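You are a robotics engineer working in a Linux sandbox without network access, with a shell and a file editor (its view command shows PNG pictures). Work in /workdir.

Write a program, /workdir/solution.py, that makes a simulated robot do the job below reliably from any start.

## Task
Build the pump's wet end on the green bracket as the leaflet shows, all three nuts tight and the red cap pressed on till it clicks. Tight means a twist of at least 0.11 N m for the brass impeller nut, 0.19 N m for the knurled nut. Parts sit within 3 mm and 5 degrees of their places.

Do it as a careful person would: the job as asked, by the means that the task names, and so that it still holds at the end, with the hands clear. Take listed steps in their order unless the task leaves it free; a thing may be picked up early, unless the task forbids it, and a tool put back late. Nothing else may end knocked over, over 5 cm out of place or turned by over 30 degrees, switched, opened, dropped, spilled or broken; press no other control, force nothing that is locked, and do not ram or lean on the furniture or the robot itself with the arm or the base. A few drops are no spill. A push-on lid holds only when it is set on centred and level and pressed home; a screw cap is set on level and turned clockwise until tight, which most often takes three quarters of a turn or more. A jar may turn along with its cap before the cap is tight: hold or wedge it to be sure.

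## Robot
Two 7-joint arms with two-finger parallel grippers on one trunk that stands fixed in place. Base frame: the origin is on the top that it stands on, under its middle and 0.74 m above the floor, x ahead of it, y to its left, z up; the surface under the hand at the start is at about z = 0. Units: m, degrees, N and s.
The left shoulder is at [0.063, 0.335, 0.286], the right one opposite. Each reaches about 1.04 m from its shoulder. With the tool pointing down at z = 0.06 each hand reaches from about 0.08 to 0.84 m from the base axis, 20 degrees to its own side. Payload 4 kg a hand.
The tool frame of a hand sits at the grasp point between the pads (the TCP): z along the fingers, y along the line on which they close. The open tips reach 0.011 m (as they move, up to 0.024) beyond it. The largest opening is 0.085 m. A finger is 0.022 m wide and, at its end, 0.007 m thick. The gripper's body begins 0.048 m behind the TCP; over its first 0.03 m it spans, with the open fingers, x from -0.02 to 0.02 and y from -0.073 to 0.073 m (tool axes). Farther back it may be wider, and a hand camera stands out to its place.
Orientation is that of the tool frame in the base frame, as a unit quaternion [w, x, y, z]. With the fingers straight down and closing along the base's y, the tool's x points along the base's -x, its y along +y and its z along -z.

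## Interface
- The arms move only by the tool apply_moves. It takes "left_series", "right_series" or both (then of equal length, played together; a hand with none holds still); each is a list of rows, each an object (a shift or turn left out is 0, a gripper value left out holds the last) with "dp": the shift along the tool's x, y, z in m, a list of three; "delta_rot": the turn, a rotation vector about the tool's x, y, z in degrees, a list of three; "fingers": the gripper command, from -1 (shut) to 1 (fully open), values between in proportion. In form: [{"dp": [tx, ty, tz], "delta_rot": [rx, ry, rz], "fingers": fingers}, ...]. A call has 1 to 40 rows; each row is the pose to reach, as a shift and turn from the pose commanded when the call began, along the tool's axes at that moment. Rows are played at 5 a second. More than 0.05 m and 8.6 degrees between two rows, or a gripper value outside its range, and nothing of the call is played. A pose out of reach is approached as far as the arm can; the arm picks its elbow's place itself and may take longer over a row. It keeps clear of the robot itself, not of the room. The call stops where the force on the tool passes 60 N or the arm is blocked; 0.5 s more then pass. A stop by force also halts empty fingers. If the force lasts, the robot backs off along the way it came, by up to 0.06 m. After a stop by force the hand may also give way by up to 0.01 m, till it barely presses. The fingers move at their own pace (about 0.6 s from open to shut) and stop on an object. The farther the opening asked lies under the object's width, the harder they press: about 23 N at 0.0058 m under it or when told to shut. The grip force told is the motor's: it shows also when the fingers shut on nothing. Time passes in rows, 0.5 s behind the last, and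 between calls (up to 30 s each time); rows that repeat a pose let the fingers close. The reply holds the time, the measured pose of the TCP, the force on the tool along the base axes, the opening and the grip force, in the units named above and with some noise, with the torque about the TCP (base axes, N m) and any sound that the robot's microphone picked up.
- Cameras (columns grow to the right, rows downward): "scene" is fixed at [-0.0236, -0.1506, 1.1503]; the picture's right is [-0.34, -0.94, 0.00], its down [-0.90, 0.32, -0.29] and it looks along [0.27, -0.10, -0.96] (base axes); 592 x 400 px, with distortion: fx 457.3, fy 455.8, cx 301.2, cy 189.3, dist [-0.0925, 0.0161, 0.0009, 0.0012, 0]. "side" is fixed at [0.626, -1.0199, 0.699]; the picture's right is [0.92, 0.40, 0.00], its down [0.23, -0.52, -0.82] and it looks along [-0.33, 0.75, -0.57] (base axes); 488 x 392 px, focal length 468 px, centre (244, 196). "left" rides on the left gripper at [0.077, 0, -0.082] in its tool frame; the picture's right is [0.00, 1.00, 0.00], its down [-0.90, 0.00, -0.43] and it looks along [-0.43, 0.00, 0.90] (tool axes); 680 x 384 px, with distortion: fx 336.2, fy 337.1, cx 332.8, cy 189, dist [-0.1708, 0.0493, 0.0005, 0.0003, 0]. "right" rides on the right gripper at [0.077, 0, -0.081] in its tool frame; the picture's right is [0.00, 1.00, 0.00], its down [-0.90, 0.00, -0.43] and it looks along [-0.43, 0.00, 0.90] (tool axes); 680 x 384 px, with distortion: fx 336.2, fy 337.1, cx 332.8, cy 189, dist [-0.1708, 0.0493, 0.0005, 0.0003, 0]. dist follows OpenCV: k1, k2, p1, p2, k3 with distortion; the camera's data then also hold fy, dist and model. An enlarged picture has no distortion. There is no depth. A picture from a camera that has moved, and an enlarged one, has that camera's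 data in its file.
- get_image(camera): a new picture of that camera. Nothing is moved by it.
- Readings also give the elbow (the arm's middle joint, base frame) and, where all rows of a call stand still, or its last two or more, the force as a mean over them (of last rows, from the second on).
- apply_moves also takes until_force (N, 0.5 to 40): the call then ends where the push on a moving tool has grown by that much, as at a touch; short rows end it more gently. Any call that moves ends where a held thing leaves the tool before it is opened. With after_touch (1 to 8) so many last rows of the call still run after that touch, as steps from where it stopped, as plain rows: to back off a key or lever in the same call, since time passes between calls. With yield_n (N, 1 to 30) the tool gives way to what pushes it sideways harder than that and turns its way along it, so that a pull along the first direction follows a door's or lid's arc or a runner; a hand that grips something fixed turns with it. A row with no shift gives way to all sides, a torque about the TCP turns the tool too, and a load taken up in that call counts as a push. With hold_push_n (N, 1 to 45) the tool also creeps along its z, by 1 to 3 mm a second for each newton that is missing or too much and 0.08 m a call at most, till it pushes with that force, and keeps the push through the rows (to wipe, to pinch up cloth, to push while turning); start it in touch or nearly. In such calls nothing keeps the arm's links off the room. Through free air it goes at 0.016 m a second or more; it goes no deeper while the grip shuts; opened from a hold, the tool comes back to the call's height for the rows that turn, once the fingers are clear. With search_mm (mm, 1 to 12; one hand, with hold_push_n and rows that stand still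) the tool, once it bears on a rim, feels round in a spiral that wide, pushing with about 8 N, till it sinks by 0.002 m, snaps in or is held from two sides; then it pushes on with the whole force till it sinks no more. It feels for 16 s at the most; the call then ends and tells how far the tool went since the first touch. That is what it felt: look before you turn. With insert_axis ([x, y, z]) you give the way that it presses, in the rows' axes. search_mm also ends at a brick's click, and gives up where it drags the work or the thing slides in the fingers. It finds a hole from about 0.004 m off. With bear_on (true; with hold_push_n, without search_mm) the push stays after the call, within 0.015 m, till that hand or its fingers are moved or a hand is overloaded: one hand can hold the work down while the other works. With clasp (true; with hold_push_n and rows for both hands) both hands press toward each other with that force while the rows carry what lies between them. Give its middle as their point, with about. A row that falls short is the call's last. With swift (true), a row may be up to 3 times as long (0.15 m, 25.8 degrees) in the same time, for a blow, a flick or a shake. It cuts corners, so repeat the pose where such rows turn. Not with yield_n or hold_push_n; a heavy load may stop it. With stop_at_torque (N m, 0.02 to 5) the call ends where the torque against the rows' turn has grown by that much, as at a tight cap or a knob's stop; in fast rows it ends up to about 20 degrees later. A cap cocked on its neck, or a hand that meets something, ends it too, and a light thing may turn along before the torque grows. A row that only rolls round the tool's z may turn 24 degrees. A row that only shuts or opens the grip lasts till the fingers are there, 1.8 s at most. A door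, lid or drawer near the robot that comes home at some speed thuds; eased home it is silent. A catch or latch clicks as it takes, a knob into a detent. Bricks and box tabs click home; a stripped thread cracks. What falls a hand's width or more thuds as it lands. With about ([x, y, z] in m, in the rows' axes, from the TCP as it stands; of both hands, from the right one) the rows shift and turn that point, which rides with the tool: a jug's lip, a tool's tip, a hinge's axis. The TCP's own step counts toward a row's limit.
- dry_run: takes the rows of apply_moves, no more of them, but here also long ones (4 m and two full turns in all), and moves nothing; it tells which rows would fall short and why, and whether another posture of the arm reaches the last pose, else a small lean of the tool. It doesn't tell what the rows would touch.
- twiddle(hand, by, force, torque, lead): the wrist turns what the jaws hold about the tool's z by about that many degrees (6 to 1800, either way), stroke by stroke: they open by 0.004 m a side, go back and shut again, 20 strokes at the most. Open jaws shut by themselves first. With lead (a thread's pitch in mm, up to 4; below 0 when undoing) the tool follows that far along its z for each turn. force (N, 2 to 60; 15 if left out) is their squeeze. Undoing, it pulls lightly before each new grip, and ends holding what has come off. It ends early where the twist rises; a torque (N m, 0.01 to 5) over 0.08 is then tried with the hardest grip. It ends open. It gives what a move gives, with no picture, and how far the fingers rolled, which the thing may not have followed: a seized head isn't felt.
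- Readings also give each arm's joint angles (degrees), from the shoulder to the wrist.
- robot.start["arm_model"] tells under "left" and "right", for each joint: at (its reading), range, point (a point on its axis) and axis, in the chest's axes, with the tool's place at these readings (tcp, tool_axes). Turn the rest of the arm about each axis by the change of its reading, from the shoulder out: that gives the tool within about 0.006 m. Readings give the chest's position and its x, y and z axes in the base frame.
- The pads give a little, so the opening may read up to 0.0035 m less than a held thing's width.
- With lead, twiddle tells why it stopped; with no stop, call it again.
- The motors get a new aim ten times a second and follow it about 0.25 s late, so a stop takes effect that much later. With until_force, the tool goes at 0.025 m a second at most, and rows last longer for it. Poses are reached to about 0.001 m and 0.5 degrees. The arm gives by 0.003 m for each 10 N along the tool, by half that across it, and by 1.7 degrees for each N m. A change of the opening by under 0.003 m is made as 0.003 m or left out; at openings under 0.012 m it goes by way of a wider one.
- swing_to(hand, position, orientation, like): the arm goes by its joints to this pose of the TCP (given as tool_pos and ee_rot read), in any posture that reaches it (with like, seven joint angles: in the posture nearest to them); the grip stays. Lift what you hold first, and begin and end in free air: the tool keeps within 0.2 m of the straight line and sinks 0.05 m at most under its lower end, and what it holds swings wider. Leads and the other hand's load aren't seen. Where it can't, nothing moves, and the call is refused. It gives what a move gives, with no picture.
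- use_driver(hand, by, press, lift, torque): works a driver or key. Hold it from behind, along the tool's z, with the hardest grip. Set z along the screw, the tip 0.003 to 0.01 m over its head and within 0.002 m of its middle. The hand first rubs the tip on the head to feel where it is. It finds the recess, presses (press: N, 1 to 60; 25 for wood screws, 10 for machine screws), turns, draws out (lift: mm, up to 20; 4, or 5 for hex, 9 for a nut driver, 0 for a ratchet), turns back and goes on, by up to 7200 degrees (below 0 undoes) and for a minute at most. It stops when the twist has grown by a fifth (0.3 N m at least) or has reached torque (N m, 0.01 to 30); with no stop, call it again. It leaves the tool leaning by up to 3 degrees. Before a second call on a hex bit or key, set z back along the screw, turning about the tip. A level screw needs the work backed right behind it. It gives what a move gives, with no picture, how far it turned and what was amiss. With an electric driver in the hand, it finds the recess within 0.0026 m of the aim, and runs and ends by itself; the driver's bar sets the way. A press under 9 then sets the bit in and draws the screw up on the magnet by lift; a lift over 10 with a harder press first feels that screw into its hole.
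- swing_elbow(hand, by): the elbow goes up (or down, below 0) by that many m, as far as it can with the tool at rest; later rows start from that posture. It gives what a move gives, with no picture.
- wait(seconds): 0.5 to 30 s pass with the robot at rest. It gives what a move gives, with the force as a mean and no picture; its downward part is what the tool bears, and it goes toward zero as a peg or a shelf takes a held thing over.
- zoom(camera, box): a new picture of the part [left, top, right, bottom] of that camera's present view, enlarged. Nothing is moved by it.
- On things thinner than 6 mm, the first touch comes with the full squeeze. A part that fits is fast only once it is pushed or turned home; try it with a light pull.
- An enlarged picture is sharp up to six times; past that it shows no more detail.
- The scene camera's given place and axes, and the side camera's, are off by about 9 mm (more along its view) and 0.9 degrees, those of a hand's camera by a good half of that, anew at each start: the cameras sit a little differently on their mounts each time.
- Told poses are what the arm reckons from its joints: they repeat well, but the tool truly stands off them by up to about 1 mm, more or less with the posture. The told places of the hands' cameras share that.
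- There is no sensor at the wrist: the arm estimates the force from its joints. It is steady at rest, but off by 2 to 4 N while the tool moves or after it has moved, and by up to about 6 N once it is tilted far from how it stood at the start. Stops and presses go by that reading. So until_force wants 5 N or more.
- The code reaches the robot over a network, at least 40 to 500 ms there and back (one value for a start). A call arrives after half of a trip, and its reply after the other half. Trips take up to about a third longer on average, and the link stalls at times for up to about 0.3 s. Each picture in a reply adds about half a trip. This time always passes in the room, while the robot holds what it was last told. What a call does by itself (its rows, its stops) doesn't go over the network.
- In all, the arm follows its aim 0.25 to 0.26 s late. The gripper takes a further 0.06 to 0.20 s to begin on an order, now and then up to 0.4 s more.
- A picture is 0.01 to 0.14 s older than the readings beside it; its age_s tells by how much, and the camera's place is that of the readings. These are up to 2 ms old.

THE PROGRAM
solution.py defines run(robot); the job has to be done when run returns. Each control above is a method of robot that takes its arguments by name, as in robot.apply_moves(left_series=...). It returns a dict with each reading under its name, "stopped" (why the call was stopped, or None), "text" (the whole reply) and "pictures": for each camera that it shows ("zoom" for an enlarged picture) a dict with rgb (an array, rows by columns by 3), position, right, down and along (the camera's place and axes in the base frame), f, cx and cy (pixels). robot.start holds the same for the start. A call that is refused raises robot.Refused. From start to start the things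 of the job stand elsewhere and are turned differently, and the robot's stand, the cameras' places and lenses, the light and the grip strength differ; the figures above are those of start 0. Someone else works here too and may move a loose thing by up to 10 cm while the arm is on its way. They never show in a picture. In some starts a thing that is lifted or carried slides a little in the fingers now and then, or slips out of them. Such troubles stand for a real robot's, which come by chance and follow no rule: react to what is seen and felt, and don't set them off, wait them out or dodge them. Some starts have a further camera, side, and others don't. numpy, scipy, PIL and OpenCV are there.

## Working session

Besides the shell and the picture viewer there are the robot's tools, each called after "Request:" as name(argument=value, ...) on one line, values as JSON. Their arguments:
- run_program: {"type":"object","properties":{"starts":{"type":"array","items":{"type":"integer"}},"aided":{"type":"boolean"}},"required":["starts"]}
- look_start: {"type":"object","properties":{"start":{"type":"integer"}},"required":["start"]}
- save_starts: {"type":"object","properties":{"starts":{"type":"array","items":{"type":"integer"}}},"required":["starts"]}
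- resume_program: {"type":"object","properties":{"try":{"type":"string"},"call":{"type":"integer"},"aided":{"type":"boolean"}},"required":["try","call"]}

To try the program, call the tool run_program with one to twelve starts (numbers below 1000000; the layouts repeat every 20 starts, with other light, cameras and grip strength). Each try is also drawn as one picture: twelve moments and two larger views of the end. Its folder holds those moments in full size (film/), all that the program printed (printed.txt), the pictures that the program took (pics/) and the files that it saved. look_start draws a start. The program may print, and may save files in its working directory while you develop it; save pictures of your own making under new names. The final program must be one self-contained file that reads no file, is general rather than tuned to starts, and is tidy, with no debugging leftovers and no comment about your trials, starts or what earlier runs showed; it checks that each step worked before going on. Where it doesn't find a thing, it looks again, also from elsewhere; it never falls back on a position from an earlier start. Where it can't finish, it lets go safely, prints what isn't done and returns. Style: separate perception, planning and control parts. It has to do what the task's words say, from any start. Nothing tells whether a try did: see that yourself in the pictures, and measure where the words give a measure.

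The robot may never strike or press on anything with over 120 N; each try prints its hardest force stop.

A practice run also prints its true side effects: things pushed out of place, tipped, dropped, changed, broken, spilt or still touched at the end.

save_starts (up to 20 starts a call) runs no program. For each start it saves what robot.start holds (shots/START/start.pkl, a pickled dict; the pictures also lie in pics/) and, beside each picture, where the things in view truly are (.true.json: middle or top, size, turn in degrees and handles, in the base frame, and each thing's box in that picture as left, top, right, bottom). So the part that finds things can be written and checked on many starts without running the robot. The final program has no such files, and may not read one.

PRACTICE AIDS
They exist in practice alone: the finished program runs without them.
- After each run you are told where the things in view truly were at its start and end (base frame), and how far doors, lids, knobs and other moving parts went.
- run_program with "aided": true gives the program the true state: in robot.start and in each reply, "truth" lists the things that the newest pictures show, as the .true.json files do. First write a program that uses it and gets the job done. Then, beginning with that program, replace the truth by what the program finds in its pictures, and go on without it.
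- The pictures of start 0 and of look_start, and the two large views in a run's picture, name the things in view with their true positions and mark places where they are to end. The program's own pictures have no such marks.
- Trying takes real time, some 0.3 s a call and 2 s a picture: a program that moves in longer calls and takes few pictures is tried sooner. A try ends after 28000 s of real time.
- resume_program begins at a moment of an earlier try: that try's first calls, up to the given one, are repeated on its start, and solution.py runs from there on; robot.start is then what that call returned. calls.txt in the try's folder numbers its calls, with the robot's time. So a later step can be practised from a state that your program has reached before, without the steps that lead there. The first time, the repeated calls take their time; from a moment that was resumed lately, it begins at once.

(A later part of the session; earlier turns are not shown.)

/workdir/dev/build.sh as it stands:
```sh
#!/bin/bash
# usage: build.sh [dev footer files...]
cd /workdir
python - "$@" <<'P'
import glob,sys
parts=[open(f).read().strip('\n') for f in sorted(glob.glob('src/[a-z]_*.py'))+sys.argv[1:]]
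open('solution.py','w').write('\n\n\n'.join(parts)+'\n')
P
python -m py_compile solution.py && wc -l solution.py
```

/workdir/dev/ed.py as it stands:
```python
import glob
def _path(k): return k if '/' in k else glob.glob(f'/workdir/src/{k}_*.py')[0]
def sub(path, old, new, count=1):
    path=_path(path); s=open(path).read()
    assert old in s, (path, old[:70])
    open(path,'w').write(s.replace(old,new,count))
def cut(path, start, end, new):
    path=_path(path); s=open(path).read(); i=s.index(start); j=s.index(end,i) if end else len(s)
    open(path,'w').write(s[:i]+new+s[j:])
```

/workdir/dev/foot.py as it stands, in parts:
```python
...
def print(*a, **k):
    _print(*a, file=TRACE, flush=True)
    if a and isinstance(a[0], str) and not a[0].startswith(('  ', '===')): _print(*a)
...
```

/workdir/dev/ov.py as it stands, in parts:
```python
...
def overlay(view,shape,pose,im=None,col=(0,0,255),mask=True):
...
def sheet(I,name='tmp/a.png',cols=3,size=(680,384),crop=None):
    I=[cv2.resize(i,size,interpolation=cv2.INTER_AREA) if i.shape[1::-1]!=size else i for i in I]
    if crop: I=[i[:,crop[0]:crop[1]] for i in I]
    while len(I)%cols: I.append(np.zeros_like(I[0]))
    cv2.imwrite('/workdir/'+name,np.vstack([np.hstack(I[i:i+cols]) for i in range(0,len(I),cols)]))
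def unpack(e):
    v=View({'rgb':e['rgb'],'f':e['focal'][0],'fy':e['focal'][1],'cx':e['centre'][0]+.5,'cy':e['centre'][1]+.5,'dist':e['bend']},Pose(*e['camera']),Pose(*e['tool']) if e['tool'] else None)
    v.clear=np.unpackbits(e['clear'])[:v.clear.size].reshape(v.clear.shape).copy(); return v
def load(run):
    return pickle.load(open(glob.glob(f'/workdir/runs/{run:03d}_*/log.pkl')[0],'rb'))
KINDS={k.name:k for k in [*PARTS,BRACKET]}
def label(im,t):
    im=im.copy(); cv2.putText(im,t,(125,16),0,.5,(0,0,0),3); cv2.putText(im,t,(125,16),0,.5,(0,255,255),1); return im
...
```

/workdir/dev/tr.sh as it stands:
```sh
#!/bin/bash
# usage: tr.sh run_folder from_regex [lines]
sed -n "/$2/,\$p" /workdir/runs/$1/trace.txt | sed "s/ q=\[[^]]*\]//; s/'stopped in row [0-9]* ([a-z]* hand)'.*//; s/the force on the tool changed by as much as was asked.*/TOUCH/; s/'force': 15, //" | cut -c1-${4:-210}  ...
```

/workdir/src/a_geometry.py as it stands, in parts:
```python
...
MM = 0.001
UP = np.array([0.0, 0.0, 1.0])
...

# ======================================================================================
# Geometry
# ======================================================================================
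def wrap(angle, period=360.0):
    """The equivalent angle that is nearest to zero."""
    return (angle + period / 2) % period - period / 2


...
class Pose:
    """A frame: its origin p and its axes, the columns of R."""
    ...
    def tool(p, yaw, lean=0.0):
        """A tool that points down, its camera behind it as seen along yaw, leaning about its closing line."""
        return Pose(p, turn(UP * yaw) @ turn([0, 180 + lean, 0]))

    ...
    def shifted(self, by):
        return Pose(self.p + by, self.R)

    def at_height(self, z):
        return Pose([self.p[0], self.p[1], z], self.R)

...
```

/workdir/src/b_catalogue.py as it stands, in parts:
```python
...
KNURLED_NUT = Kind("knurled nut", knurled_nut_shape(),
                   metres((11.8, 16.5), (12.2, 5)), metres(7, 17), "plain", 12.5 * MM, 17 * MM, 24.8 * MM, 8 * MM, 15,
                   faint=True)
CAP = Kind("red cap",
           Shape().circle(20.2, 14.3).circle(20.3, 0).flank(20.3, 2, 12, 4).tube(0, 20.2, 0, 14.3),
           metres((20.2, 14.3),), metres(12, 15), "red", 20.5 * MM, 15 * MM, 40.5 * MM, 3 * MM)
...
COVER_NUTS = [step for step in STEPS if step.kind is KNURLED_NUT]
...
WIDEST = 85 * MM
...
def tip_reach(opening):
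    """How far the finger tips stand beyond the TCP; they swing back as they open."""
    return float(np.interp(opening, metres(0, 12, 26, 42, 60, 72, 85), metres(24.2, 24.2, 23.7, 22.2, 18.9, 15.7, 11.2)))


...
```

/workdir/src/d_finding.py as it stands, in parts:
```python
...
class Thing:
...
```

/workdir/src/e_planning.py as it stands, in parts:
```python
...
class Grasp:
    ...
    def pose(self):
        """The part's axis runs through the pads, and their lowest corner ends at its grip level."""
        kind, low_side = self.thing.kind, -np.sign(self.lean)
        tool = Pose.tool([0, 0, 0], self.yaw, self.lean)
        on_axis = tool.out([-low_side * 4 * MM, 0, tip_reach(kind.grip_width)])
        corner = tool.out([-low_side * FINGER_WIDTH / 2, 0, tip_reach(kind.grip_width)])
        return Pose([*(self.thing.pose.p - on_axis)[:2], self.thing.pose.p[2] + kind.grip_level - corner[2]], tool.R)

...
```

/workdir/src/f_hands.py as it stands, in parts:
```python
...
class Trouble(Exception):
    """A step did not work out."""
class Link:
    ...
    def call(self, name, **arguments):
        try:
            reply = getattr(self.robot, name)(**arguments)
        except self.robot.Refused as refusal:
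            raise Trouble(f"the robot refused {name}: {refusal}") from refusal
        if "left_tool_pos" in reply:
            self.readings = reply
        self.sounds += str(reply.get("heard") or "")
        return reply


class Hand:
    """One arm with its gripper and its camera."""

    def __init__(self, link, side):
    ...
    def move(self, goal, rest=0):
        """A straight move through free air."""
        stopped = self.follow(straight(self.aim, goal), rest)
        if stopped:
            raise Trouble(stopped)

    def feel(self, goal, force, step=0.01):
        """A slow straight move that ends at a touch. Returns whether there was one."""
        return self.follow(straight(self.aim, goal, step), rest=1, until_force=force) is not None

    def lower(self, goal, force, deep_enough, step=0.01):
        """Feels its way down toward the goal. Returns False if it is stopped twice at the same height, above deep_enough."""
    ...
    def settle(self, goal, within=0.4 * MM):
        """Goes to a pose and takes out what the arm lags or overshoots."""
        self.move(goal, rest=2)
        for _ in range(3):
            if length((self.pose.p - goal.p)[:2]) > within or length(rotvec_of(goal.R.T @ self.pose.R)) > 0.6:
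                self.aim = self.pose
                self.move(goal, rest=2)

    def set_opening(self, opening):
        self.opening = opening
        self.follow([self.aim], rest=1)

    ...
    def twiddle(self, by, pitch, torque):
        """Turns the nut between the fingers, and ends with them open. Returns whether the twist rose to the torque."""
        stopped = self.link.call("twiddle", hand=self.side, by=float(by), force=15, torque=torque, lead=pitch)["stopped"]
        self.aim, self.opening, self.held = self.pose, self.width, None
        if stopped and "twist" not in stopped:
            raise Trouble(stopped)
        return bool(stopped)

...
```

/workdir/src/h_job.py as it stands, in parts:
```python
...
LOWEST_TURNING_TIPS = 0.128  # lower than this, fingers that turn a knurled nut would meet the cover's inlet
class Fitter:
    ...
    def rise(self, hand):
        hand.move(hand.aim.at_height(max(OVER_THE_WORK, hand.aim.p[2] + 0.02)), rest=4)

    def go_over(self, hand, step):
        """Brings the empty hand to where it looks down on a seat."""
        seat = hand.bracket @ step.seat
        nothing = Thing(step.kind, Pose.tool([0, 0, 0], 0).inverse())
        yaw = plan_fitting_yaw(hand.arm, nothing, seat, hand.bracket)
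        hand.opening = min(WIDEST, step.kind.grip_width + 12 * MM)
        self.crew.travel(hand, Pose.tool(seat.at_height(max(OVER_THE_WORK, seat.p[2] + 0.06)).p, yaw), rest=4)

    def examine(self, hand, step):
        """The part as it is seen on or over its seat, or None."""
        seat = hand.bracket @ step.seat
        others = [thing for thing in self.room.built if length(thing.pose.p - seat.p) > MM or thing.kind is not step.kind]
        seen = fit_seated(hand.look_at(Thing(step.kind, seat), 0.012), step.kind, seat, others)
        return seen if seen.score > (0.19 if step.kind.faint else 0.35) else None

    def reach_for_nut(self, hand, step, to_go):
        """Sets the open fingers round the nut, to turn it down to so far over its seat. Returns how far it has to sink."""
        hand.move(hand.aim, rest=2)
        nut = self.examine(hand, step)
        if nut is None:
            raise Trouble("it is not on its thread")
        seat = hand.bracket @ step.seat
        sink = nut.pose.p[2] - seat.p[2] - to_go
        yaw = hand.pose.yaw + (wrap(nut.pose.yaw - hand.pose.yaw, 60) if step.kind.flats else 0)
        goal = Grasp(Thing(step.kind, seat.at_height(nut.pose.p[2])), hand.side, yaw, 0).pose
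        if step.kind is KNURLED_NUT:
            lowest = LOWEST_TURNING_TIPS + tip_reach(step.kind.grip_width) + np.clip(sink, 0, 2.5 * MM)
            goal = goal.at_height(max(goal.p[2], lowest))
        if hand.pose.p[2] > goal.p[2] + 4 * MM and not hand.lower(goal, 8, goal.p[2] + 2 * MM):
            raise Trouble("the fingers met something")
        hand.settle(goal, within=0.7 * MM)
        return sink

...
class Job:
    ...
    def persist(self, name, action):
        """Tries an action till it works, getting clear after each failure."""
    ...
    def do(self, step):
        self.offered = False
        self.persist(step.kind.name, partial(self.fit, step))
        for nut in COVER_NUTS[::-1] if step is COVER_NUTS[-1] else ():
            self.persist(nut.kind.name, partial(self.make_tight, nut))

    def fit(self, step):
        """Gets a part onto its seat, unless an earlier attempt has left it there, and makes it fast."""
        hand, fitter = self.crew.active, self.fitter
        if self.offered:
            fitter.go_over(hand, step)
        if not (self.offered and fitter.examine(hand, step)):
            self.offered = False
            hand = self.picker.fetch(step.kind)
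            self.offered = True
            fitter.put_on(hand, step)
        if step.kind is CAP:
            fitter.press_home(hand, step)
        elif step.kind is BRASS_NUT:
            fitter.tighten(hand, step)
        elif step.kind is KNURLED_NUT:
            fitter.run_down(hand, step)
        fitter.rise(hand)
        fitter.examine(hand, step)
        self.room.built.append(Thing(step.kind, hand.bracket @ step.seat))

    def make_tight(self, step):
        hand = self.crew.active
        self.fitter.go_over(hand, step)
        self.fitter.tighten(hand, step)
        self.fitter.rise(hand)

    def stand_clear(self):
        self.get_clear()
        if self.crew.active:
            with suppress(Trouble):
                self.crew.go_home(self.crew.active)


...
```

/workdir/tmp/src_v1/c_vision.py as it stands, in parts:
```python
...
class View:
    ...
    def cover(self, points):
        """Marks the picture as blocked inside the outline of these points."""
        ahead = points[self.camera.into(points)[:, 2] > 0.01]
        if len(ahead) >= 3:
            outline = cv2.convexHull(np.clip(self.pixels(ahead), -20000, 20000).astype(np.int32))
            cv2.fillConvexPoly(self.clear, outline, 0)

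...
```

Request:
resume_program(try="015_start12", call=351, aided=true)

```text
start 12: the program ran to its end; ended at 1261 s after 131 calls; force stops 0; side effects: none; picture: runs/016_start12/film.png
truly, at the start (base frame, m): ceramic seal ring middle [0.274, 0.298, 0.005], turned 20.0 degrees; spring seal middle [0.27, -0.077, 0.008], turned -90.0 degrees; steel seal chamber middle [0.427, 0.197, 0.014], turned 118.0 degrees; impeller middle [0.19, 0.36, 0.011], turned 104.0 degrees; impeller middle [0.202, 0.223, 0.011], turned 12.0 degrees; impeller middle [0.101, 0.151, 0.011], turned 59.0 degrees; diffuser ring middle [0.202, -0.26, 0.013], turned -174.0 degrees; diffuser ring middle [0.141, -0.136, 0.013], turned -90.0 degrees; inlet cover middle [0.393, -0.189, 0.027], turned -87.0 degrees; brass impeller nut middle [0.319, -0.154, 0.008], turned 7.0 degrees; knurled nut middle [0.297, -0.306, 0.009], turned 18.0 degrees; knurled nut middle [0.229, -0.184, 0.009], turned 93.0 degrees; red dust cap middle [0.122, 0.059, 0.008], turned -152.0 degrees; leaflet middle [0.588, 0.031, 0.133], turned -90.0 degrees
truly, at the end (base frame, m): ceramic seal ring middle [0.271, 0.05, 0.038], turned -4.0 degrees; spring seal middle [0.27, 0.05, 0.051], turned 81.0 degrees; steel seal chamber middle [0.27, 0.05, 0.048], turned 20.0 degrees; impeller middle [0.27, 0.05, 0.114], turned -151.0 degrees; impeller middle [0.27, 0.05, 0.07], turned 91.0 degrees; impeller middle [0.27, 0.05, 0.092], turned 148.0 degrees; diffuser ring middle [0.27, 0.05, 0.093], turned 76.0 degrees; diffuser ring middle [0.27, 0.05, 0.071], turned -110.0 degrees; inlet cover middle [0.271, 0.049, 0.13], turned -90.0 degrees; brass impeller nut middle [0.27, 0.05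, 0.134], turned 126.0 degrees; knurled nut middle [0.27, 0.102, 0.131], turned 85.0 degrees; knurled nut middle [0.27, -0.002, 0.126], turned 107.0 degrees; red dust cap middle [0.271, 0.048, 0.153], turned -138.0 degrees
Trouble with the knurled nut: it is no longer where it was.
The wet end is built.
real 278 cpu 9
```

View /workdir/runs/016_start12/film.png

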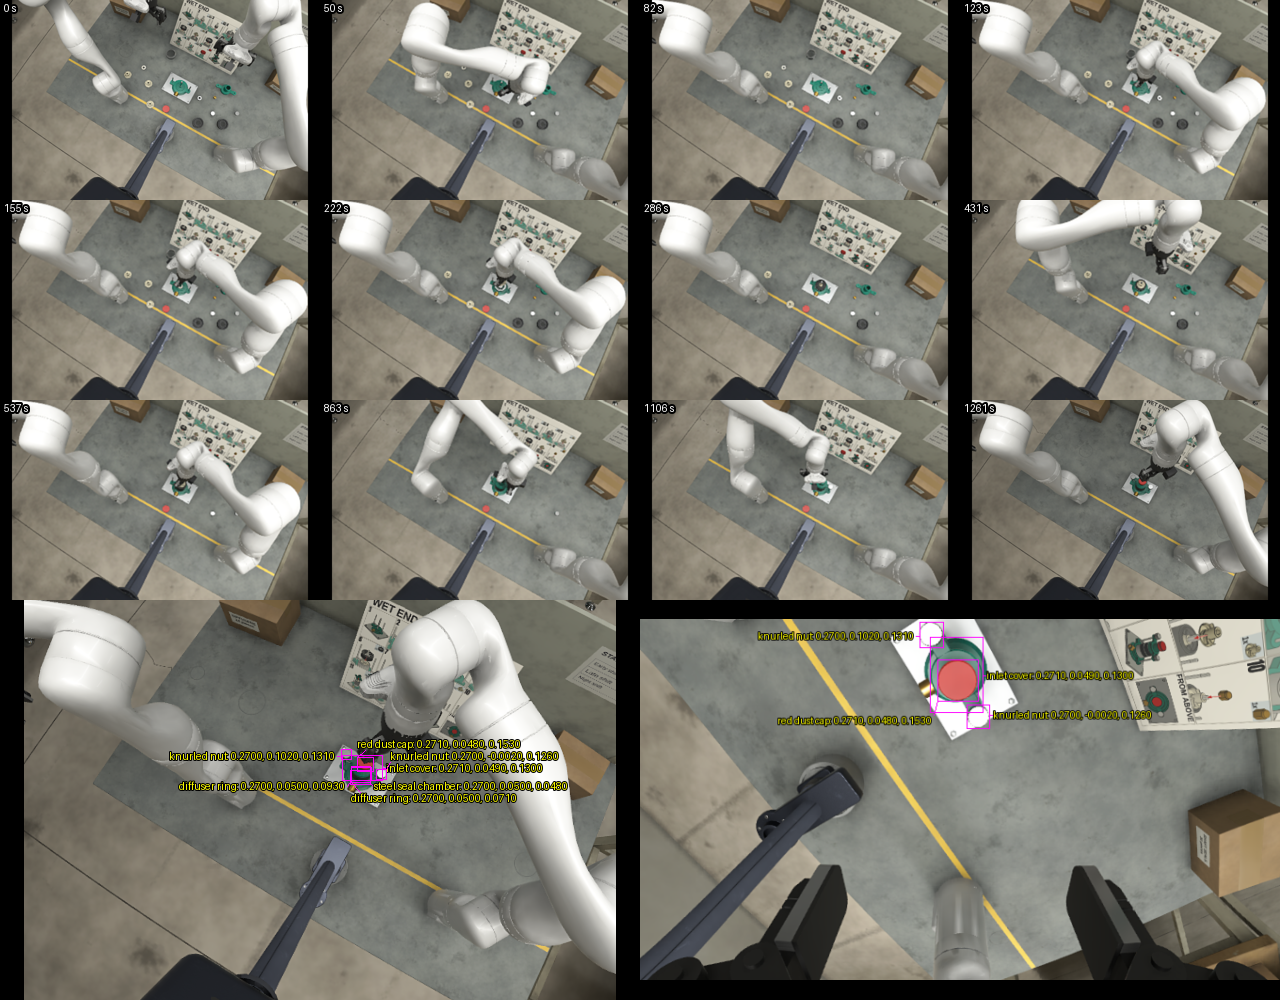

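```bash
cd /workdir; dev/tr.sh 016_start12 '=== step 10' 170 215 | grep -v "recognise\|scan" | sed 's/ F=\[[^,]*,[^,]*, / Fz=/; s/ n=[0-9]*//; s/the twist at the wrist rose to the torque asked for/TWIST/'
```

```text
=== step 10 knurled nut call 355 real 2
  #357 t=766.6 apply r  p=[391.3, -138.4, 86.6] yaw=-120.1 Fz=1.2] w=36.4 
Trouble with the knurled nut: it is no longer where it was.
  #359 t=768.0 apply r  p=[392.0, -137.7, 199.7] yaw=-120.1 Fz=-1.3] w=36.4 
  #360 t=770.6 apply r  p=[243.0, 1.7, 420.0] yaw=-88.9 Fz=-0.5] w=36.4 
  #361 t=777.3 swing r  p=[8.0, -625.6, 500.1] yaw=80.0 Fz=-0.1] w=36.4 
  #362 t=783.9 swing l  p=[288.2, 25.5, 419.6] yaw=126.9 Fz=1.6] w=72.0 
  #364 t=787.5 apply l  p=[227.4, -184.0, 87.0] yaw=120.3 Fz=2.7] w=36.8 
  #367 t=789.5 apply l  p=[228.5, -182.9, 46.6] yaw=120.3 Fz=1.4] w=36.8 
  #369 t=791.0 apply l {'until_force': 8} p=[228.1, -182.1, 31.5] yaw=120.3 Fz=2.7] w=36.8 
  #370 t=792.0 apply l  p=[228.1, -182.2, 31.8] yaw=120.3 Fz=2.5] w=36.8 
  #372 t=793.3 apply l  p=[228.2, -182.2, 31.8] yaw=119.7 Fz=2.1] w=24.4 
  #373 t=794.3 apply l  p=[228.7, -182.4, 87.0] yaw=119.7 Fz=0.2] w=24.4 
  #374 t=797.2 apply l  p=[269.7, -1.3, 177.0] yaw=100.1 Fz=2.0] w=24.4 
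  held knurled nut [1.4, 0.5, 32.1] yaw=117.5 tilt=0.6 s=0.70 was [0.9, 0.0, 32.0] 117.5  | true-est [0.3, -1.1, 0.4] tilt 0
  refit [0.12, 0.17, 0.12] 0.06 0.75
  #377 t=798.7 apply l  p=[270.1, 0.1, 166.5] yaw=100.1 Fz=1.4] w=24.4 
  #378 t=800.4 apply l {'until_force': 7} p=[270.1, -0.4, 155.8] yaw=100.0 Fz=2.7] w=24.4 {'stopped': 'stopped in row 5 (left hand): TOUCH
  #379 t=862.6 twidd l {'by': 900.0, 'torque': 0.25, 'lead': 1.0} p=[270.4, -1.9, 153.8] yaw=-80.3 Fz=1.9] w=37.2 {'fingers rolled': 900.0, 'strokes': 6}
  #380 t=863.8 apply l  p=[270.4, -1.9, 153.8] yaw=-80.3 Fz=1.8] w=37.2 
  seated knurled nut [270.4, -2.0, 120.5] yaw=-77.1 tilt=1.3 s=0.37 off [0.4, -0.3, 3.3]  | true-est [-0.5, 0.1, 1.0] tilt 0
  #382 t=865.1 apply l  p=[270.3, -1.4, 154.0] yaw=-80.3 Fz=1.7] w=37.2 
  #383 t=936.7 twidd l {'by': 900.0, 'torque': 0.25, 'lead': 1.0} p=[270.3, -2.3, 151.6] yaw=-81.2 Fz=2.7] w=36.0 {'fingers rolled': 900.0, 'strokes': 6}
  #384 t=937.9 apply l  p=[270.3, -2.3, 151.6] yaw=-81.2 Fz=2.6] w=36.0 
  seated knurled nut [270.3, -2.0, 118.2] yaw=-77.3 tilt=1.3 s=0.35 off [0.3, -0.3, 1.1]  | true-est [-0.3, 0.1, 0.3] tilt 0
  #386 t=939.2 apply l  p=[270.1, -1.0, 153.4] yaw=-81.2 Fz=3.0] w=36.0 
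  #387 t=981.5 twidd l {'by': 381.25, 'torque': 0.25, 'lead': 1.0} p=[270.6, -2.4, 152.0] yaw=77.7 Fz=1.6] w=36.0 {'fingers rolled': 381.0, 'strokes': 4}
  #388 t=982.7 apply l  p=[270.6, -2.4, 152.0] yaw=77.7 Fz=1.7] w=36.0 
  seated knurled nut [270.2, -1.5, 118.0] yaw=-89.9 tilt=0.2 s=0.75 off [0.2, 0.1, 0.8]  | true-est [-0.2, -0.5, -0.5] tilt 0
  #390 t=984.0 apply l  p=[270.2, -1.5, 152.7] yaw=77.7 Fz=2.4] w=36.0 
  #391 t=1005.1 twidd l {'by': 289.92, 'torque': 0.25, 'lead': 1.0} p=[270.1, -1.7, 151.9] yaw=-32.5 Fz=1.8] w=36.0 {'fingers rolled': 290.0, 'strokes': 3}
  #392 t=1006.3 apply l  p=[270.0, -1.8, 151.9] yaw=-32.5 Fz=2.1] w=36.0 
  seated knurled nut [270.1, -1.9, 116.9] yaw=-89.7 tilt=0.9 s=0.40 off [0.1, -0.2, -0.3]  | true-est [-0.2, -0.1, 0.6] tilt 0
  #394 t=1007.6 apply l  p=[270.1, -1.8, 151.9] yaw=-32.5 Fz=1.9] w=36.0 
  #395 t=1009.2 apply l  p=[269.6, -1.7, 180.2] yaw=-32.5 Fz=1.3] w=36.0 
  seated knurled nut [270.1, -1.7, 116.7] yaw=-88.5 tilt=1.0 s=0.31 off [0.1, -0.0, -0.4]  | true-est [-0.3, -0.3, 0.8] tilt 0
=== step 11 knurled nut call 396 real 132
  #397 t=1011.5 apply l  p=[287.8, 26.1, 420.3] yaw=-23.2 Fz=0.1] w=85.2 
  #398 t=1015.3 swing l  p=[288.0, 25.0, 419.5] yaw=-23.4 Fz=2.7] w=85.2 
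  #400 t=1020.8 apply l  p=[224.9, 50.1, 309.5] yaw=141.7 Fz=2.3] w=85.2 
  #401 t=1022.5 apply l  p=[220.3, 52.3, 300.4] yaw=155.3 Fz=1.7] w=85.2 
  #408 t=1029.8 apply l  p=[299.9, -306.1, 87.1] yaw=105.2 Fz=0.8] w=36.8 
  #411 t=1031.8 apply l  p=[299.5, -306.0, 47.2] yaw=105.2 Fz=2.3] w=36.8 
  #412 t=1033.0 apply l  p=[297.4, -305.1, 46.1] yaw=105.2 Fz=2.2] w=36.4 
  #414 t=1034.5 apply l {'until_force': 8} p=[297.9, -304.5, 31.4] yaw=105.2 Fz=2.3] w=36.4 
  #415 t=1035.4 apply l  p=[297.9, -304.5, 31.6] yaw=105.2 Fz=2.3] w=36.4 
  #417 t=1036.9 apply l  p=[297.9, -304.5, 31.5] yaw=105.2 Fz=2.4] w=24.0 
  #418 t=1037.9 apply l  p=[297.3, -304.2, 86.1] yaw=105.2 Fz=0.9] w=24.0 
  #419 t=1042.5 apply l  p=[268.9, 103.1, 177.7] yaw=100.1 Fz=1.3] w=24.0 
  held knurled nut [0.7, 0.4, 31.9] yaw=103.1 tilt=0.3 s=0.71 was [0.2, 0.0, 31.9] 103.1  | true-est [0.0, -0.7, 0.6] tilt 0
  refit [0.09, 0.12, 0.12] 0.02 0.82
  #422 t=1043.9 apply l  p=[268.9, 103.2, 166.7] yaw=100.1 Fz=-0.6] w=24.0 
  #423 t=1045.1 apply l  p=[270.7, 103.8, 166.5] yaw=100.0 Fz=0.2] w=24.0 
  #424 t=1046.3 apply l  p=[270.3, 102.3, 165.4] yaw=100.0 Fz=1.0] w=24.0 
  #425 t=1047.4 apply l  p=[270.5, 103.6, 166.0] yaw=100.0 Fz=0.9] w=24.0 
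  #426 t=1049.0 apply l {'until_force': 7} p=[270.0, 103.2, 155.4] yaw=100.1 Fz=3.9] w=24.0 {'stopped': 'stopped in row 5 (left hand): TOUCH
  #427 t=1106.1 twidd l {'by': 900.0, 'torque': 0.25, 'lead': 1.0} p=[269.8, 101.3, 153.6] yaw=28.5 Fz=1.5] w=36.0 {'stopped': 'TWIST', 'fingers rolled': 
  #428 t=1107.3 apply l  p=[269.8, 101.3, 153.6] yaw=28.5 Fz=1.5] w=36.0 
  seated knurled nut [270.2, 102.5, 121.8] yaw=-88.8 tilt=0.8 s=0.34 off [0.1, 0.1, 4.6]  | true-est [-0.3, -0.5, 0.7] tilt 0
  #430 t=1108.6 apply l  p=[270.4, 102.2, 154.0] yaw=28.5 Fz=1.6] w=36.0 
  #431 t=1120.1 twidd l {'by': 900.0, 'torque': 0.25, 'lead': 1.0} p=[270.6, 102.0, 153.8] yaw=25.8 Fz=0.5] w=36.4 {'stopped': 'TWIST', 'fingers rolled':
  #432 t=1121.7 apply l  p=[271.0, 101.8, 179.7] yaw=25.8 Fz=1.7] w=36.4 
  seated knurled nut [270.1, 102.4, 122.1] yaw=-82.5 tilt=0.2 s=0.57 off [0.1, 0.1, 4.9]  | true-est [-0.1, -0.4, 0.4] tilt 0
  #434 t=1123.8 apply l  p=[287.2, 26.5, 420.1] yaw=19.7 Fz=1.4] w=36.4 
  #435 t=1127.7 swing l  p=[288.0, 25.5, 419.6] yaw=19.7 Fz=2.2] w=36.4 
  #436 t=1131.4 apply l  p=[270.2, 101.9, 179.9] yaw=100.3 Fz=0.7] w=36.4 
  #437 t=1132.6 apply l  p=[270.2, 101.9, 179.8] yaw=100.3 Fz=0.7] w=36.4 
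  seated knurled nut [270.0, 102.5, 122.0] yaw=-81.3 tilt=0.1 s=0.64 off [0.0, 0.1, 4.8]  | true-est [-0.0, -0.5, 0.5] tilt 0
  #439 t=1134.5 apply l {'until_force': 8} p=[270.4, 102.1, 154.5] yaw=100.3 Fz=1.4] w=36.4 
  #440 t=1135.7 apply l  p=[270.5, 102.0, 154.7] yaw=100.3 Fz=1.3] w=36.4 
  #441 t=1147.2 twidd l {'by': 900.0, 'torque': 0.25, 'lead': 1.0} p=[270.5, 101.8, 154.6] yaw=97.9 Fz=0.6] w=36.0 {'stopped': 'TWIST', 'fingers rolled': 
  #442 t=1162.4 twidd l {'by': 60.0, 'torque': 0.32, 'lead': 1.0} p=[270.2, 101.5, 154.3] yaw=62.3 Fz=1.6] w=37.2 {'fingers rolled': 60.0, 'strokes': 2}
  #443 t=1173.9 twidd l {'by': 60.0, 'torque': 0.25, 'lead': 1.0} p=[270.2, 101.7, 154.3] yaw=59.3 Fz=2.3] w=36.4 {'stopped': 'TWIST', 'fingers rolled': 2
  #444 t=1175.5 apply l  p=[269.5, 101.2, 180.4] yaw=59.3 Fz=2.6] w=36.4 
  #445 t=1179.0 apply l  p=[269.1, -2.3, 180.3] yaw=99.7 Fz=2.7] w=36.4 
  #446 t=1180.1 apply l  p=[269.1, -2.3, 180.3] yaw=99.7 Fz=2.7] w=36.4 
  seated knurled nut [269.9, -1.4, 117.2] yaw=-77.5 tilt=0.3 s=0.76 off [-0.1, 0.3, -0.0]  | true-est [0.1, -0.6, 0.3] tilt 0
  #448 t=1182.2 apply l {'until_force': 8} p=[269.3, -1.9, 151.5] yaw=99.7 Fz=1.8] w=36.4 
  #449 t=1183.3 apply l  p=[269.4, -2.0, 151.8] yaw=99.7 Fz=1.9] w=36.4 
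  #450 t=1199.4 twidd l {'by': 360.0, 'torque': 0.25, 'lead': 1.0} p=[270.4, -1.5, 151.4] yaw=96.2 Fz=3.6] w=38.0 {'stopped': 'TWIST', 'fingers rolled': 
  #451 t=1211.1 twidd l {'by': 60.0, 'torque': 0.32, 'lead': 1.0} p=[270.5, -1.3, 151.3] yaw=86.4 Fz=1.3] w=36.0 {'stopped': 'TWIST', 'fingers rolled': 1.
  #452 t=1212.7 apply l  p=[270.6, -1.5, 179.9] yaw=86.4 Fz=0.4] w=36.0 
=== step 12 red cap call 452 real 255
  #453 t=1215.0 apply l  p=[287.9, 26.5, 420.1] yaw=90.5 Fz=1.7] w=36.0 
  #454 t=1222.2 swing l  p=[-42.3, 612.0, 499.8] yaw=-69.8 Fz=2.9] w=36.0 
  #455 t=1229.0 swing r  p=[244.1, 3.1, 419.9] yaw=-118.8 Fz=0.9] w=36.4 
  #457 t=1232.5 apply r  p=[121.9, 58.7, 80.5] yaw=-134.8 Fz=1.3] w=52.4 
  #460 t=1234.2 apply r  p=[121.9, 58.1, 44.2] yaw=-134.8 Fz=0.9] w=52.4 
  #461 t=1235.3 apply r  p=[121.3, 59.5, 43.4] yaw=-135.2 Fz=0.4] w=52.4 
  #463 t=1236.9 apply r {'until_force': 8} p=[121.8, 60.0, 26.3] yaw=-135.2 Fz=1.4] w=52.4 
  #464 t=1237.9 apply r  p=[121.8, 59.9, 26.2] yaw=-135.3 Fz=1.5] w=52.4 
  #466 t=1239.4 apply r  p=[121.8, 60.0, 26.4] yaw=-135.3 Fz=1.5] w=40.4 
  #467 t=1240.3 apply r  p=[121.2, 59.3, 81.1] yaw=-135.3 Fz=-0.2] w=40.4 
  #468 t=1243.9 apply r  p=[269.8, 50.3, 196.4] yaw=-120.4 Fz=0.5] w=40.4 
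  held red cap [-0.5, -0.2, 26.2] yaw=-135.3 tilt=0.3 s=0.75 was [-0.5, 0.0, 26.0] -135.3  | true-est [0.5, -0.7, 0.2] tilt 1
  refit [-0.06, 0.07, 0.23] -0.07 0.86
  #471 t=1245.4 apply r  p=[269.9, 50.2, 185.8] yaw=-120.4 Fz=1.4] w=40.4 
  #472 t=1246.7 apply r {'until_force': 10} p=[270.8, 50.2, 181.0] yaw=-120.5 Fz=1.9] w=40.4 {'stopped': 'stopped in row 2 (right hand): TOUCH
  #473 t=1247.8 apply r  p=[269.9, 49.8, 181.0] yaw=-120.5 Fz=0.8] w=53.2 
  #474 t=1248.6 apply r  p=[269.1, 50.1, 201.4] yaw=-120.5 Fz=0.5] w=53.2 
  #475 t=1250.0 apply r  p=[269.1, 50.1, 201.5] yaw=-120.5 Fz=0.7] w=16.0 
  #476 t=1254.5 apply r {'until_force': 38} p=[269.8, 50.1, 185.2] yaw=-120.4 Fz=3.1] w=16.0 {'stopped': 'stopped in row 20 (right hand): TOUCH
  #477 t=1255.3 apply r  p=[269.4, 49.8, 198.9] yaw=-120.4 Fz=0.3] w=16.0 
  #478 t=1256.9 apply r  p=[269.5, 49.8, 198.9] yaw=-120.4 Fz=0.1] w=85.2 
  #479 t=1258.4 apply r  p=[269.1, 49.9, 219.2] yaw=-120.4 Fz=-1.5] w=85.2 
  seated red cap [270.3, 49.5, 147.9] yaw=-89.9 tilt=1.3 s=0.49 off [0.6, -0.4, 4.1]  | true-est [0.8, -1.4, -2.4] tilt 3
  #481 t=1259.3 apply r  p=[269.4, 50.6, 239.1] yaw=-120.4 Fz=0.4] w=85.2 
  #482 t=1260.9 apply r  p=[243.9, 4.3, 419.4] yaw=-120.4 Fz=0.0] w=85.2 
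The wet end is built.
real 278 cpu 9
```

```bash
cd /workdir; cat > tmp/v.py <<'P'
exec(open('/workdir/dev/ov.py').read())
L=[e for e in load(16) if e['tag'] in('seated','refit')]
print([(i,e['tag']) for i,e in enumerate(L)])
I=[label(overlay(unpack(e),KINDS[e['kind']].shape,Pose(*e['pose'])),f"{i} {e['tag']}") for i,e in enumerate(L) if i in (0,6,8,9,10,12)]
sheet(I,cols=2)
P
python tmp/v.py; grep -n "427\|431\|441\|442\|443\|450\|451" runs/016_start12/trace.txt | grep twidd | sed 's/.*q=//'
```

```text
[(0, 'refit'), (1, 'seated'), (2, 'seated'), (3, 'seated'), (4, 'seated'), (5, 'seated'), (6, 'refit'), (7, 'seated'), (8, 'seated'), (9, 'seated'), (10, 'seated'), (11, 'refit'), (12, 'seated')]
[2, 25, -60, 122, 30, 49, 71] {'stopped': 'the twist at the wrist rose to the torque asked for', 'fingers rolled': 655.0, 'strokes': 6}
[0, 25, -61, 123, 30, 48, 74] {'stopped': 'the twist at the wrist rose to the torque asked for', 'fingers rolled': 2.0, 'strokes': 2}
[51, 13, 5, 124, -2, 43, 37] {'stopped': 'the twist at the wrist rose to the torque asked for', 'fingers rolled': 1.0, 'strokes': 2}
[35, 14, -15, 124, 5, 43, 65] {'fingers rolled': 60.0, 'strokes': 2}
[34, 14, -16, 123, 6, 43, 67] {'stopped': 'the twist at the wrist rose to the torque asked for', 'fingers rolled': 2.0, 'strokes': 2}
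[46, 24, -15, 110, 8, 48, 19] {'stopped': 'the twist at the wrist rose to the torque asked for', 'fingers rolled': 48.0, 'strokes': 2}
[44, 24, -18, 110, 10, 48, 27] {'stopped': 'the twist at the wrist rose to the torque asked for', 'fingers rolled': 1.0, 'strokes': 2}
```

View /workdir/tmp/a.png

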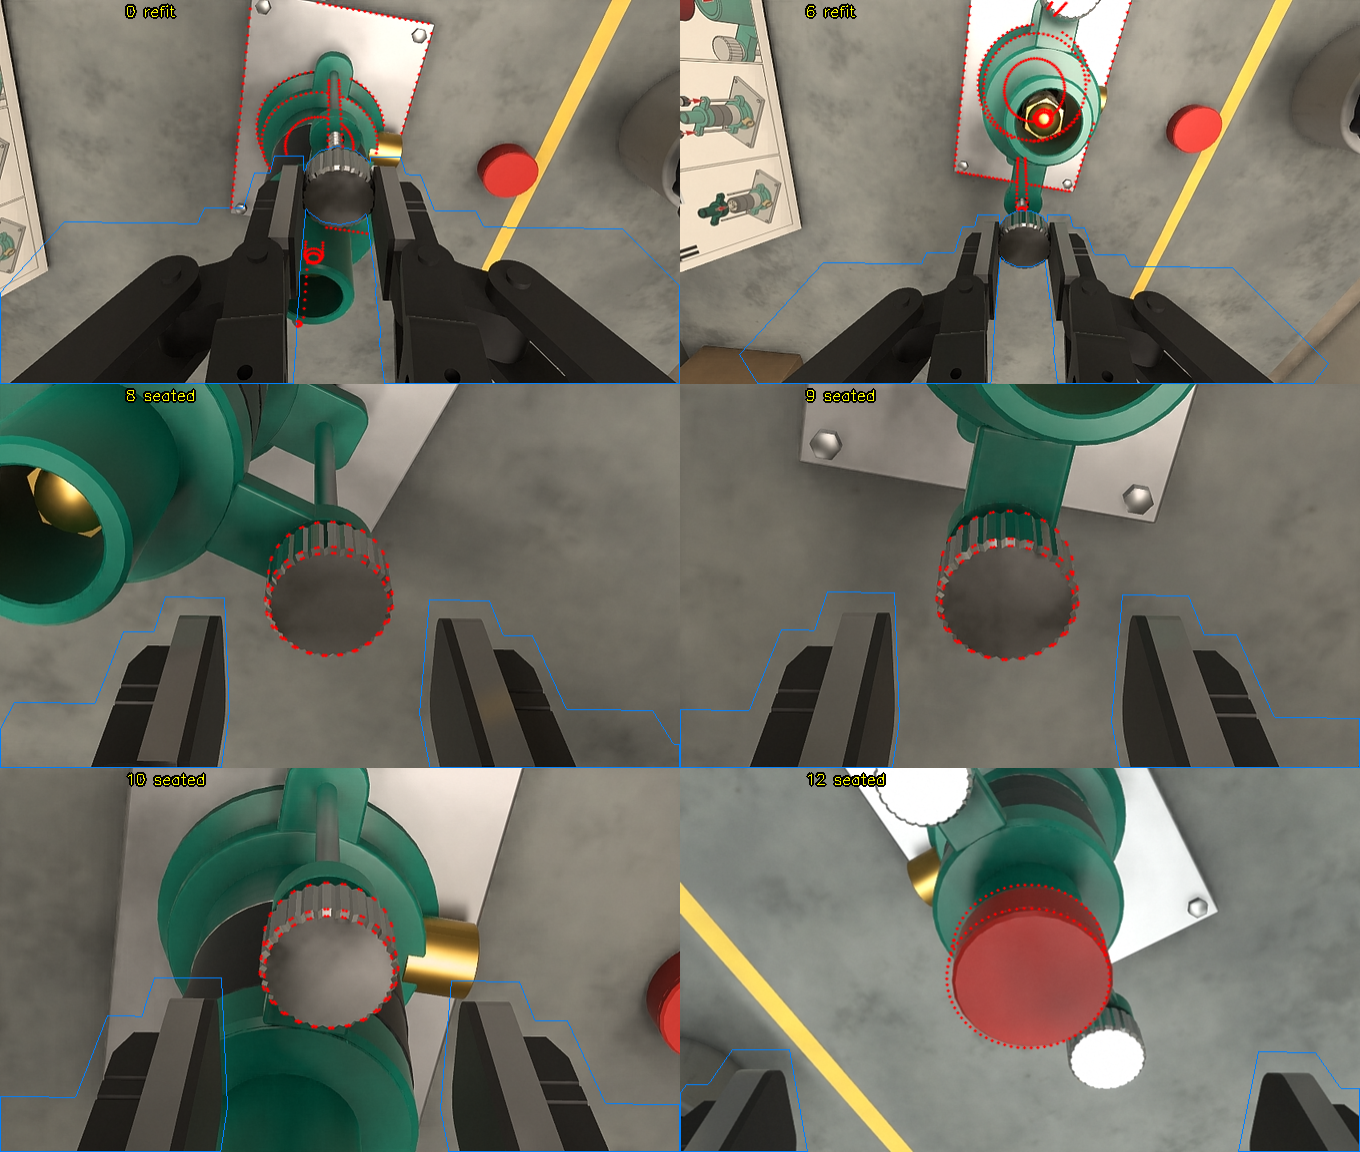

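```bash
cd /workdir; grep "#47[2-7]" runs/016_start12/trace.txt | sed 's/q=\[[^]]*\]//' | cut -c1-420; cat > dev/tr.sh <<'P'
#!/bin/bash
# usage: tr.sh run_folder from_regex [lines] [width]
sed -n "/$2/,\$p" /workdir/runs/$1/trace.txt | sed "s/ q=\[[^]]*\]//; s/'stopped': 'stopped in row [0-9]* ([a-z]* hand): the force on the tool changed by as much as was asked[^']*'/TOUCH/; s/'stopped in row [0-9]* ([a-z]* hand)': '[^']*'//; s/'force': 15, //; s/ F=\[[^,]*,[^,]*, / Fz=/; s/ n=[0-9]*//; s/'stopped': 'the twist at the wrist rose to the torque asked for'/TWIST/; s/'until_force': /uf/; s/'fingers rolled'/roll/; s/ t=[0-9.]*//; s/ apply//" | cut -c1-${4:-200} | head -${3:-60}
P
```

```text
  #472 t=1246.7 apply r n=3 {'until_force': 10} p=[270.8, 50.2, 181.0] yaw=-120.5 F=[0.2, 1.9, 1.9] w=40.4  {'stopped': 'stopped in row 2 (right hand): the force on the tool changed by as much as was asked; the commanded pose now l', 'stopped in row 2 (right hand)': "the force on the tool changed by as much as was asked; the commanded pose now lies on the row's line, as far a"}
  #473 t=1247.8 apply r n=2  p=[269.9, 49.8, 181.0] yaw=-120.5 F=[-1.4, 1.2, 0.8] w=53.2  
  #474 t=1248.6 apply r n=1  p=[269.1, 50.1, 201.4] yaw=-120.5 F=[-1.4, 2.1, 0.5] w=53.2  
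  #475 t=1250.0 apply r n=2  p=[269.1, 50.1, 201.5] yaw=-120.5 F=[-1.7, 1.9, 0.7] w=16.0  
  #476 t=1254.5 apply r n=22 {'until_force': 38} p=[269.8, 50.1, 185.2] yaw=-120.4 F=[-0.6, -0.2, 3.1] w=16.0  {'stopped': 'stopped in row 20 (right hand): the force on the tool changed by as much as was asked; the commanded pose now ', 'heard': 'snap', 'stopped in row 20 (right hand)': "the force on the tool changed by as much as was asked; the commanded pose now lies on the row's line, as far a"}
  #477 t=1255.3 apply r n=1  p=[269.4, 49.8, 198.9] yaw=-120.4 F=[-1.6, 0.9, 0.3] w=16.0  
```

```bash
cd /workdir; cat > tmp/e.py <<'P'
exec(open('/workdir/dev/ed.py').read())
sub('b','117.3)','118)',2)
cut('h','    def reach_for_nut','# ======================================================================================\n# Control: the job','''    def reach_for_nut(self, hand, step):
        """Sets the open fingers round a nut that is on its thread. Returns how far it stands over its seat."""
        hand.move(hand.aim, rest=2)
        nut = self.examine(hand, step)
        if nut is None:
            raise Trouble("it is not on its thread")
        seat = hand.bracket @ step.seat
        gap = nut.pose.p[2] - seat.p[2]
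        yaw = hand.pose.yaw + (wrap(nut.pose.yaw - hand.pose.yaw, 60) if step.kind.flats else 0)
        goal = Grasp(Thing(step.kind, seat.at_height(nut.pose.p[2])), hand.side, yaw, 0).pose
        if step.kind is KNURLED_NUT:
            lowest = LOWEST_TURNING_TIPS + tip_reach(step.kind.grip_width) + np.clip(gap, 0, 2.5 * MM)
            goal = goal.at_height(max(goal.p[2], lowest))
        if hand.pose.p[2] > goal.p[2] + 4 * MM:
            hand.move(goal.at_height(hand.aim.p[2]))
            if not hand.lower(goal, 8, goal.p[2] + 2 * MM):
                raise Trouble("the fingers met something")
        hand.settle(goal, within=0.7 * MM)
        return gap

    def run_down(self, hand, step):
        """Turns a nut of the cover down till it nearly bears; any farther, and alone, it would tip the cover."""
        for _ in range(6):
            by = 360 * (self.reach_for_nut(hand, step) - 0.6 * MM) / (step.pitch * MM)
            if by < 90 or hand.twiddle(min(by, 900), step.pitch, 1.3 * step.torque) or by <= 900:
                return
        raise Trouble("it does not run down")

    def tighten(self, hand, step):
        """Turns a nut till it twice withstands more twist than it has to."""
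        for _ in range(7):
            by = 360 * self.reach_for_nut(hand, step) / (step.pitch * MM)
            if hand.twiddle(np.clip(by + 360, 360, 900), step.pitch, 1.3 * step.torque):
                if any(hand.twiddle(60, step.pitch, factor * step.torque) for factor in (1.7, 1.3)):
                    return
        raise Trouble("it does not get tight")

    def clamp_cover(self):
        """Tightens the cover's nuts. If one gets tight too high up, the other has tipped the cover and is eased off."""
        hand = self.crew.active
        for step, other in (COVER_NUTS[::-1], COVER_NUTS):
            self.go_over(hand, step)
            self.tighten(hand, step)
            self.rise(hand)
            nut = self.examine(hand, step)
            if nut and nut.pose.p[2] > step.seat.p[2] + 2 * MM:
                self.go_over(hand, other)
                self.reach_for_nut(hand, other)
                hand.twiddle(-400, -other.pitch, 5 * other.torque)
                raise Trouble("the cover is not level")

    def press_home(self, hand, step):
        """Presses the cap down with the nearly shut fingers, till it clicks."""
        seat = hand.bracket @ step.seat
        over = Pose.tool(seat.at_height(step.entry + CAP.height + 0.006 + tip_reach(0)).p, hand.pose.yaw)
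        hand.move(over)
        hand.set_opening(0.016)
        for _ in range(3):
            hand.feel(over.shifted(-UP * 0.036), 38, step=0.002)
            hand.move(over)
            if hand.link.has_heard("snap", "click"):
                hand.set_opening(WIDEST)
                return
        raise Trouble("it does not click")


''')
cut('h','        for nut in COVER_NUTS[::-1] if','    def fit(','''        if step is COVER_NUTS[-1]:
            self.persist("knurled nuts", self.fitter.clamp_cover)

''')
cut('h','    def make_tight','    def stand_clear','')
sub('h','''            self.offered = True
''','''            self.offered, self.crew.link.sounds = True, ""
''')
sub('f','''        return reply

''','''        return reply

    def has_heard(self, *sounds):
        return any(sound in self.sounds for sound in sounds)

''')
P
python tmp/e.py; dev/build.sh dev/dbg.py dev/foot.py
```

```text
1979 solution.py
```

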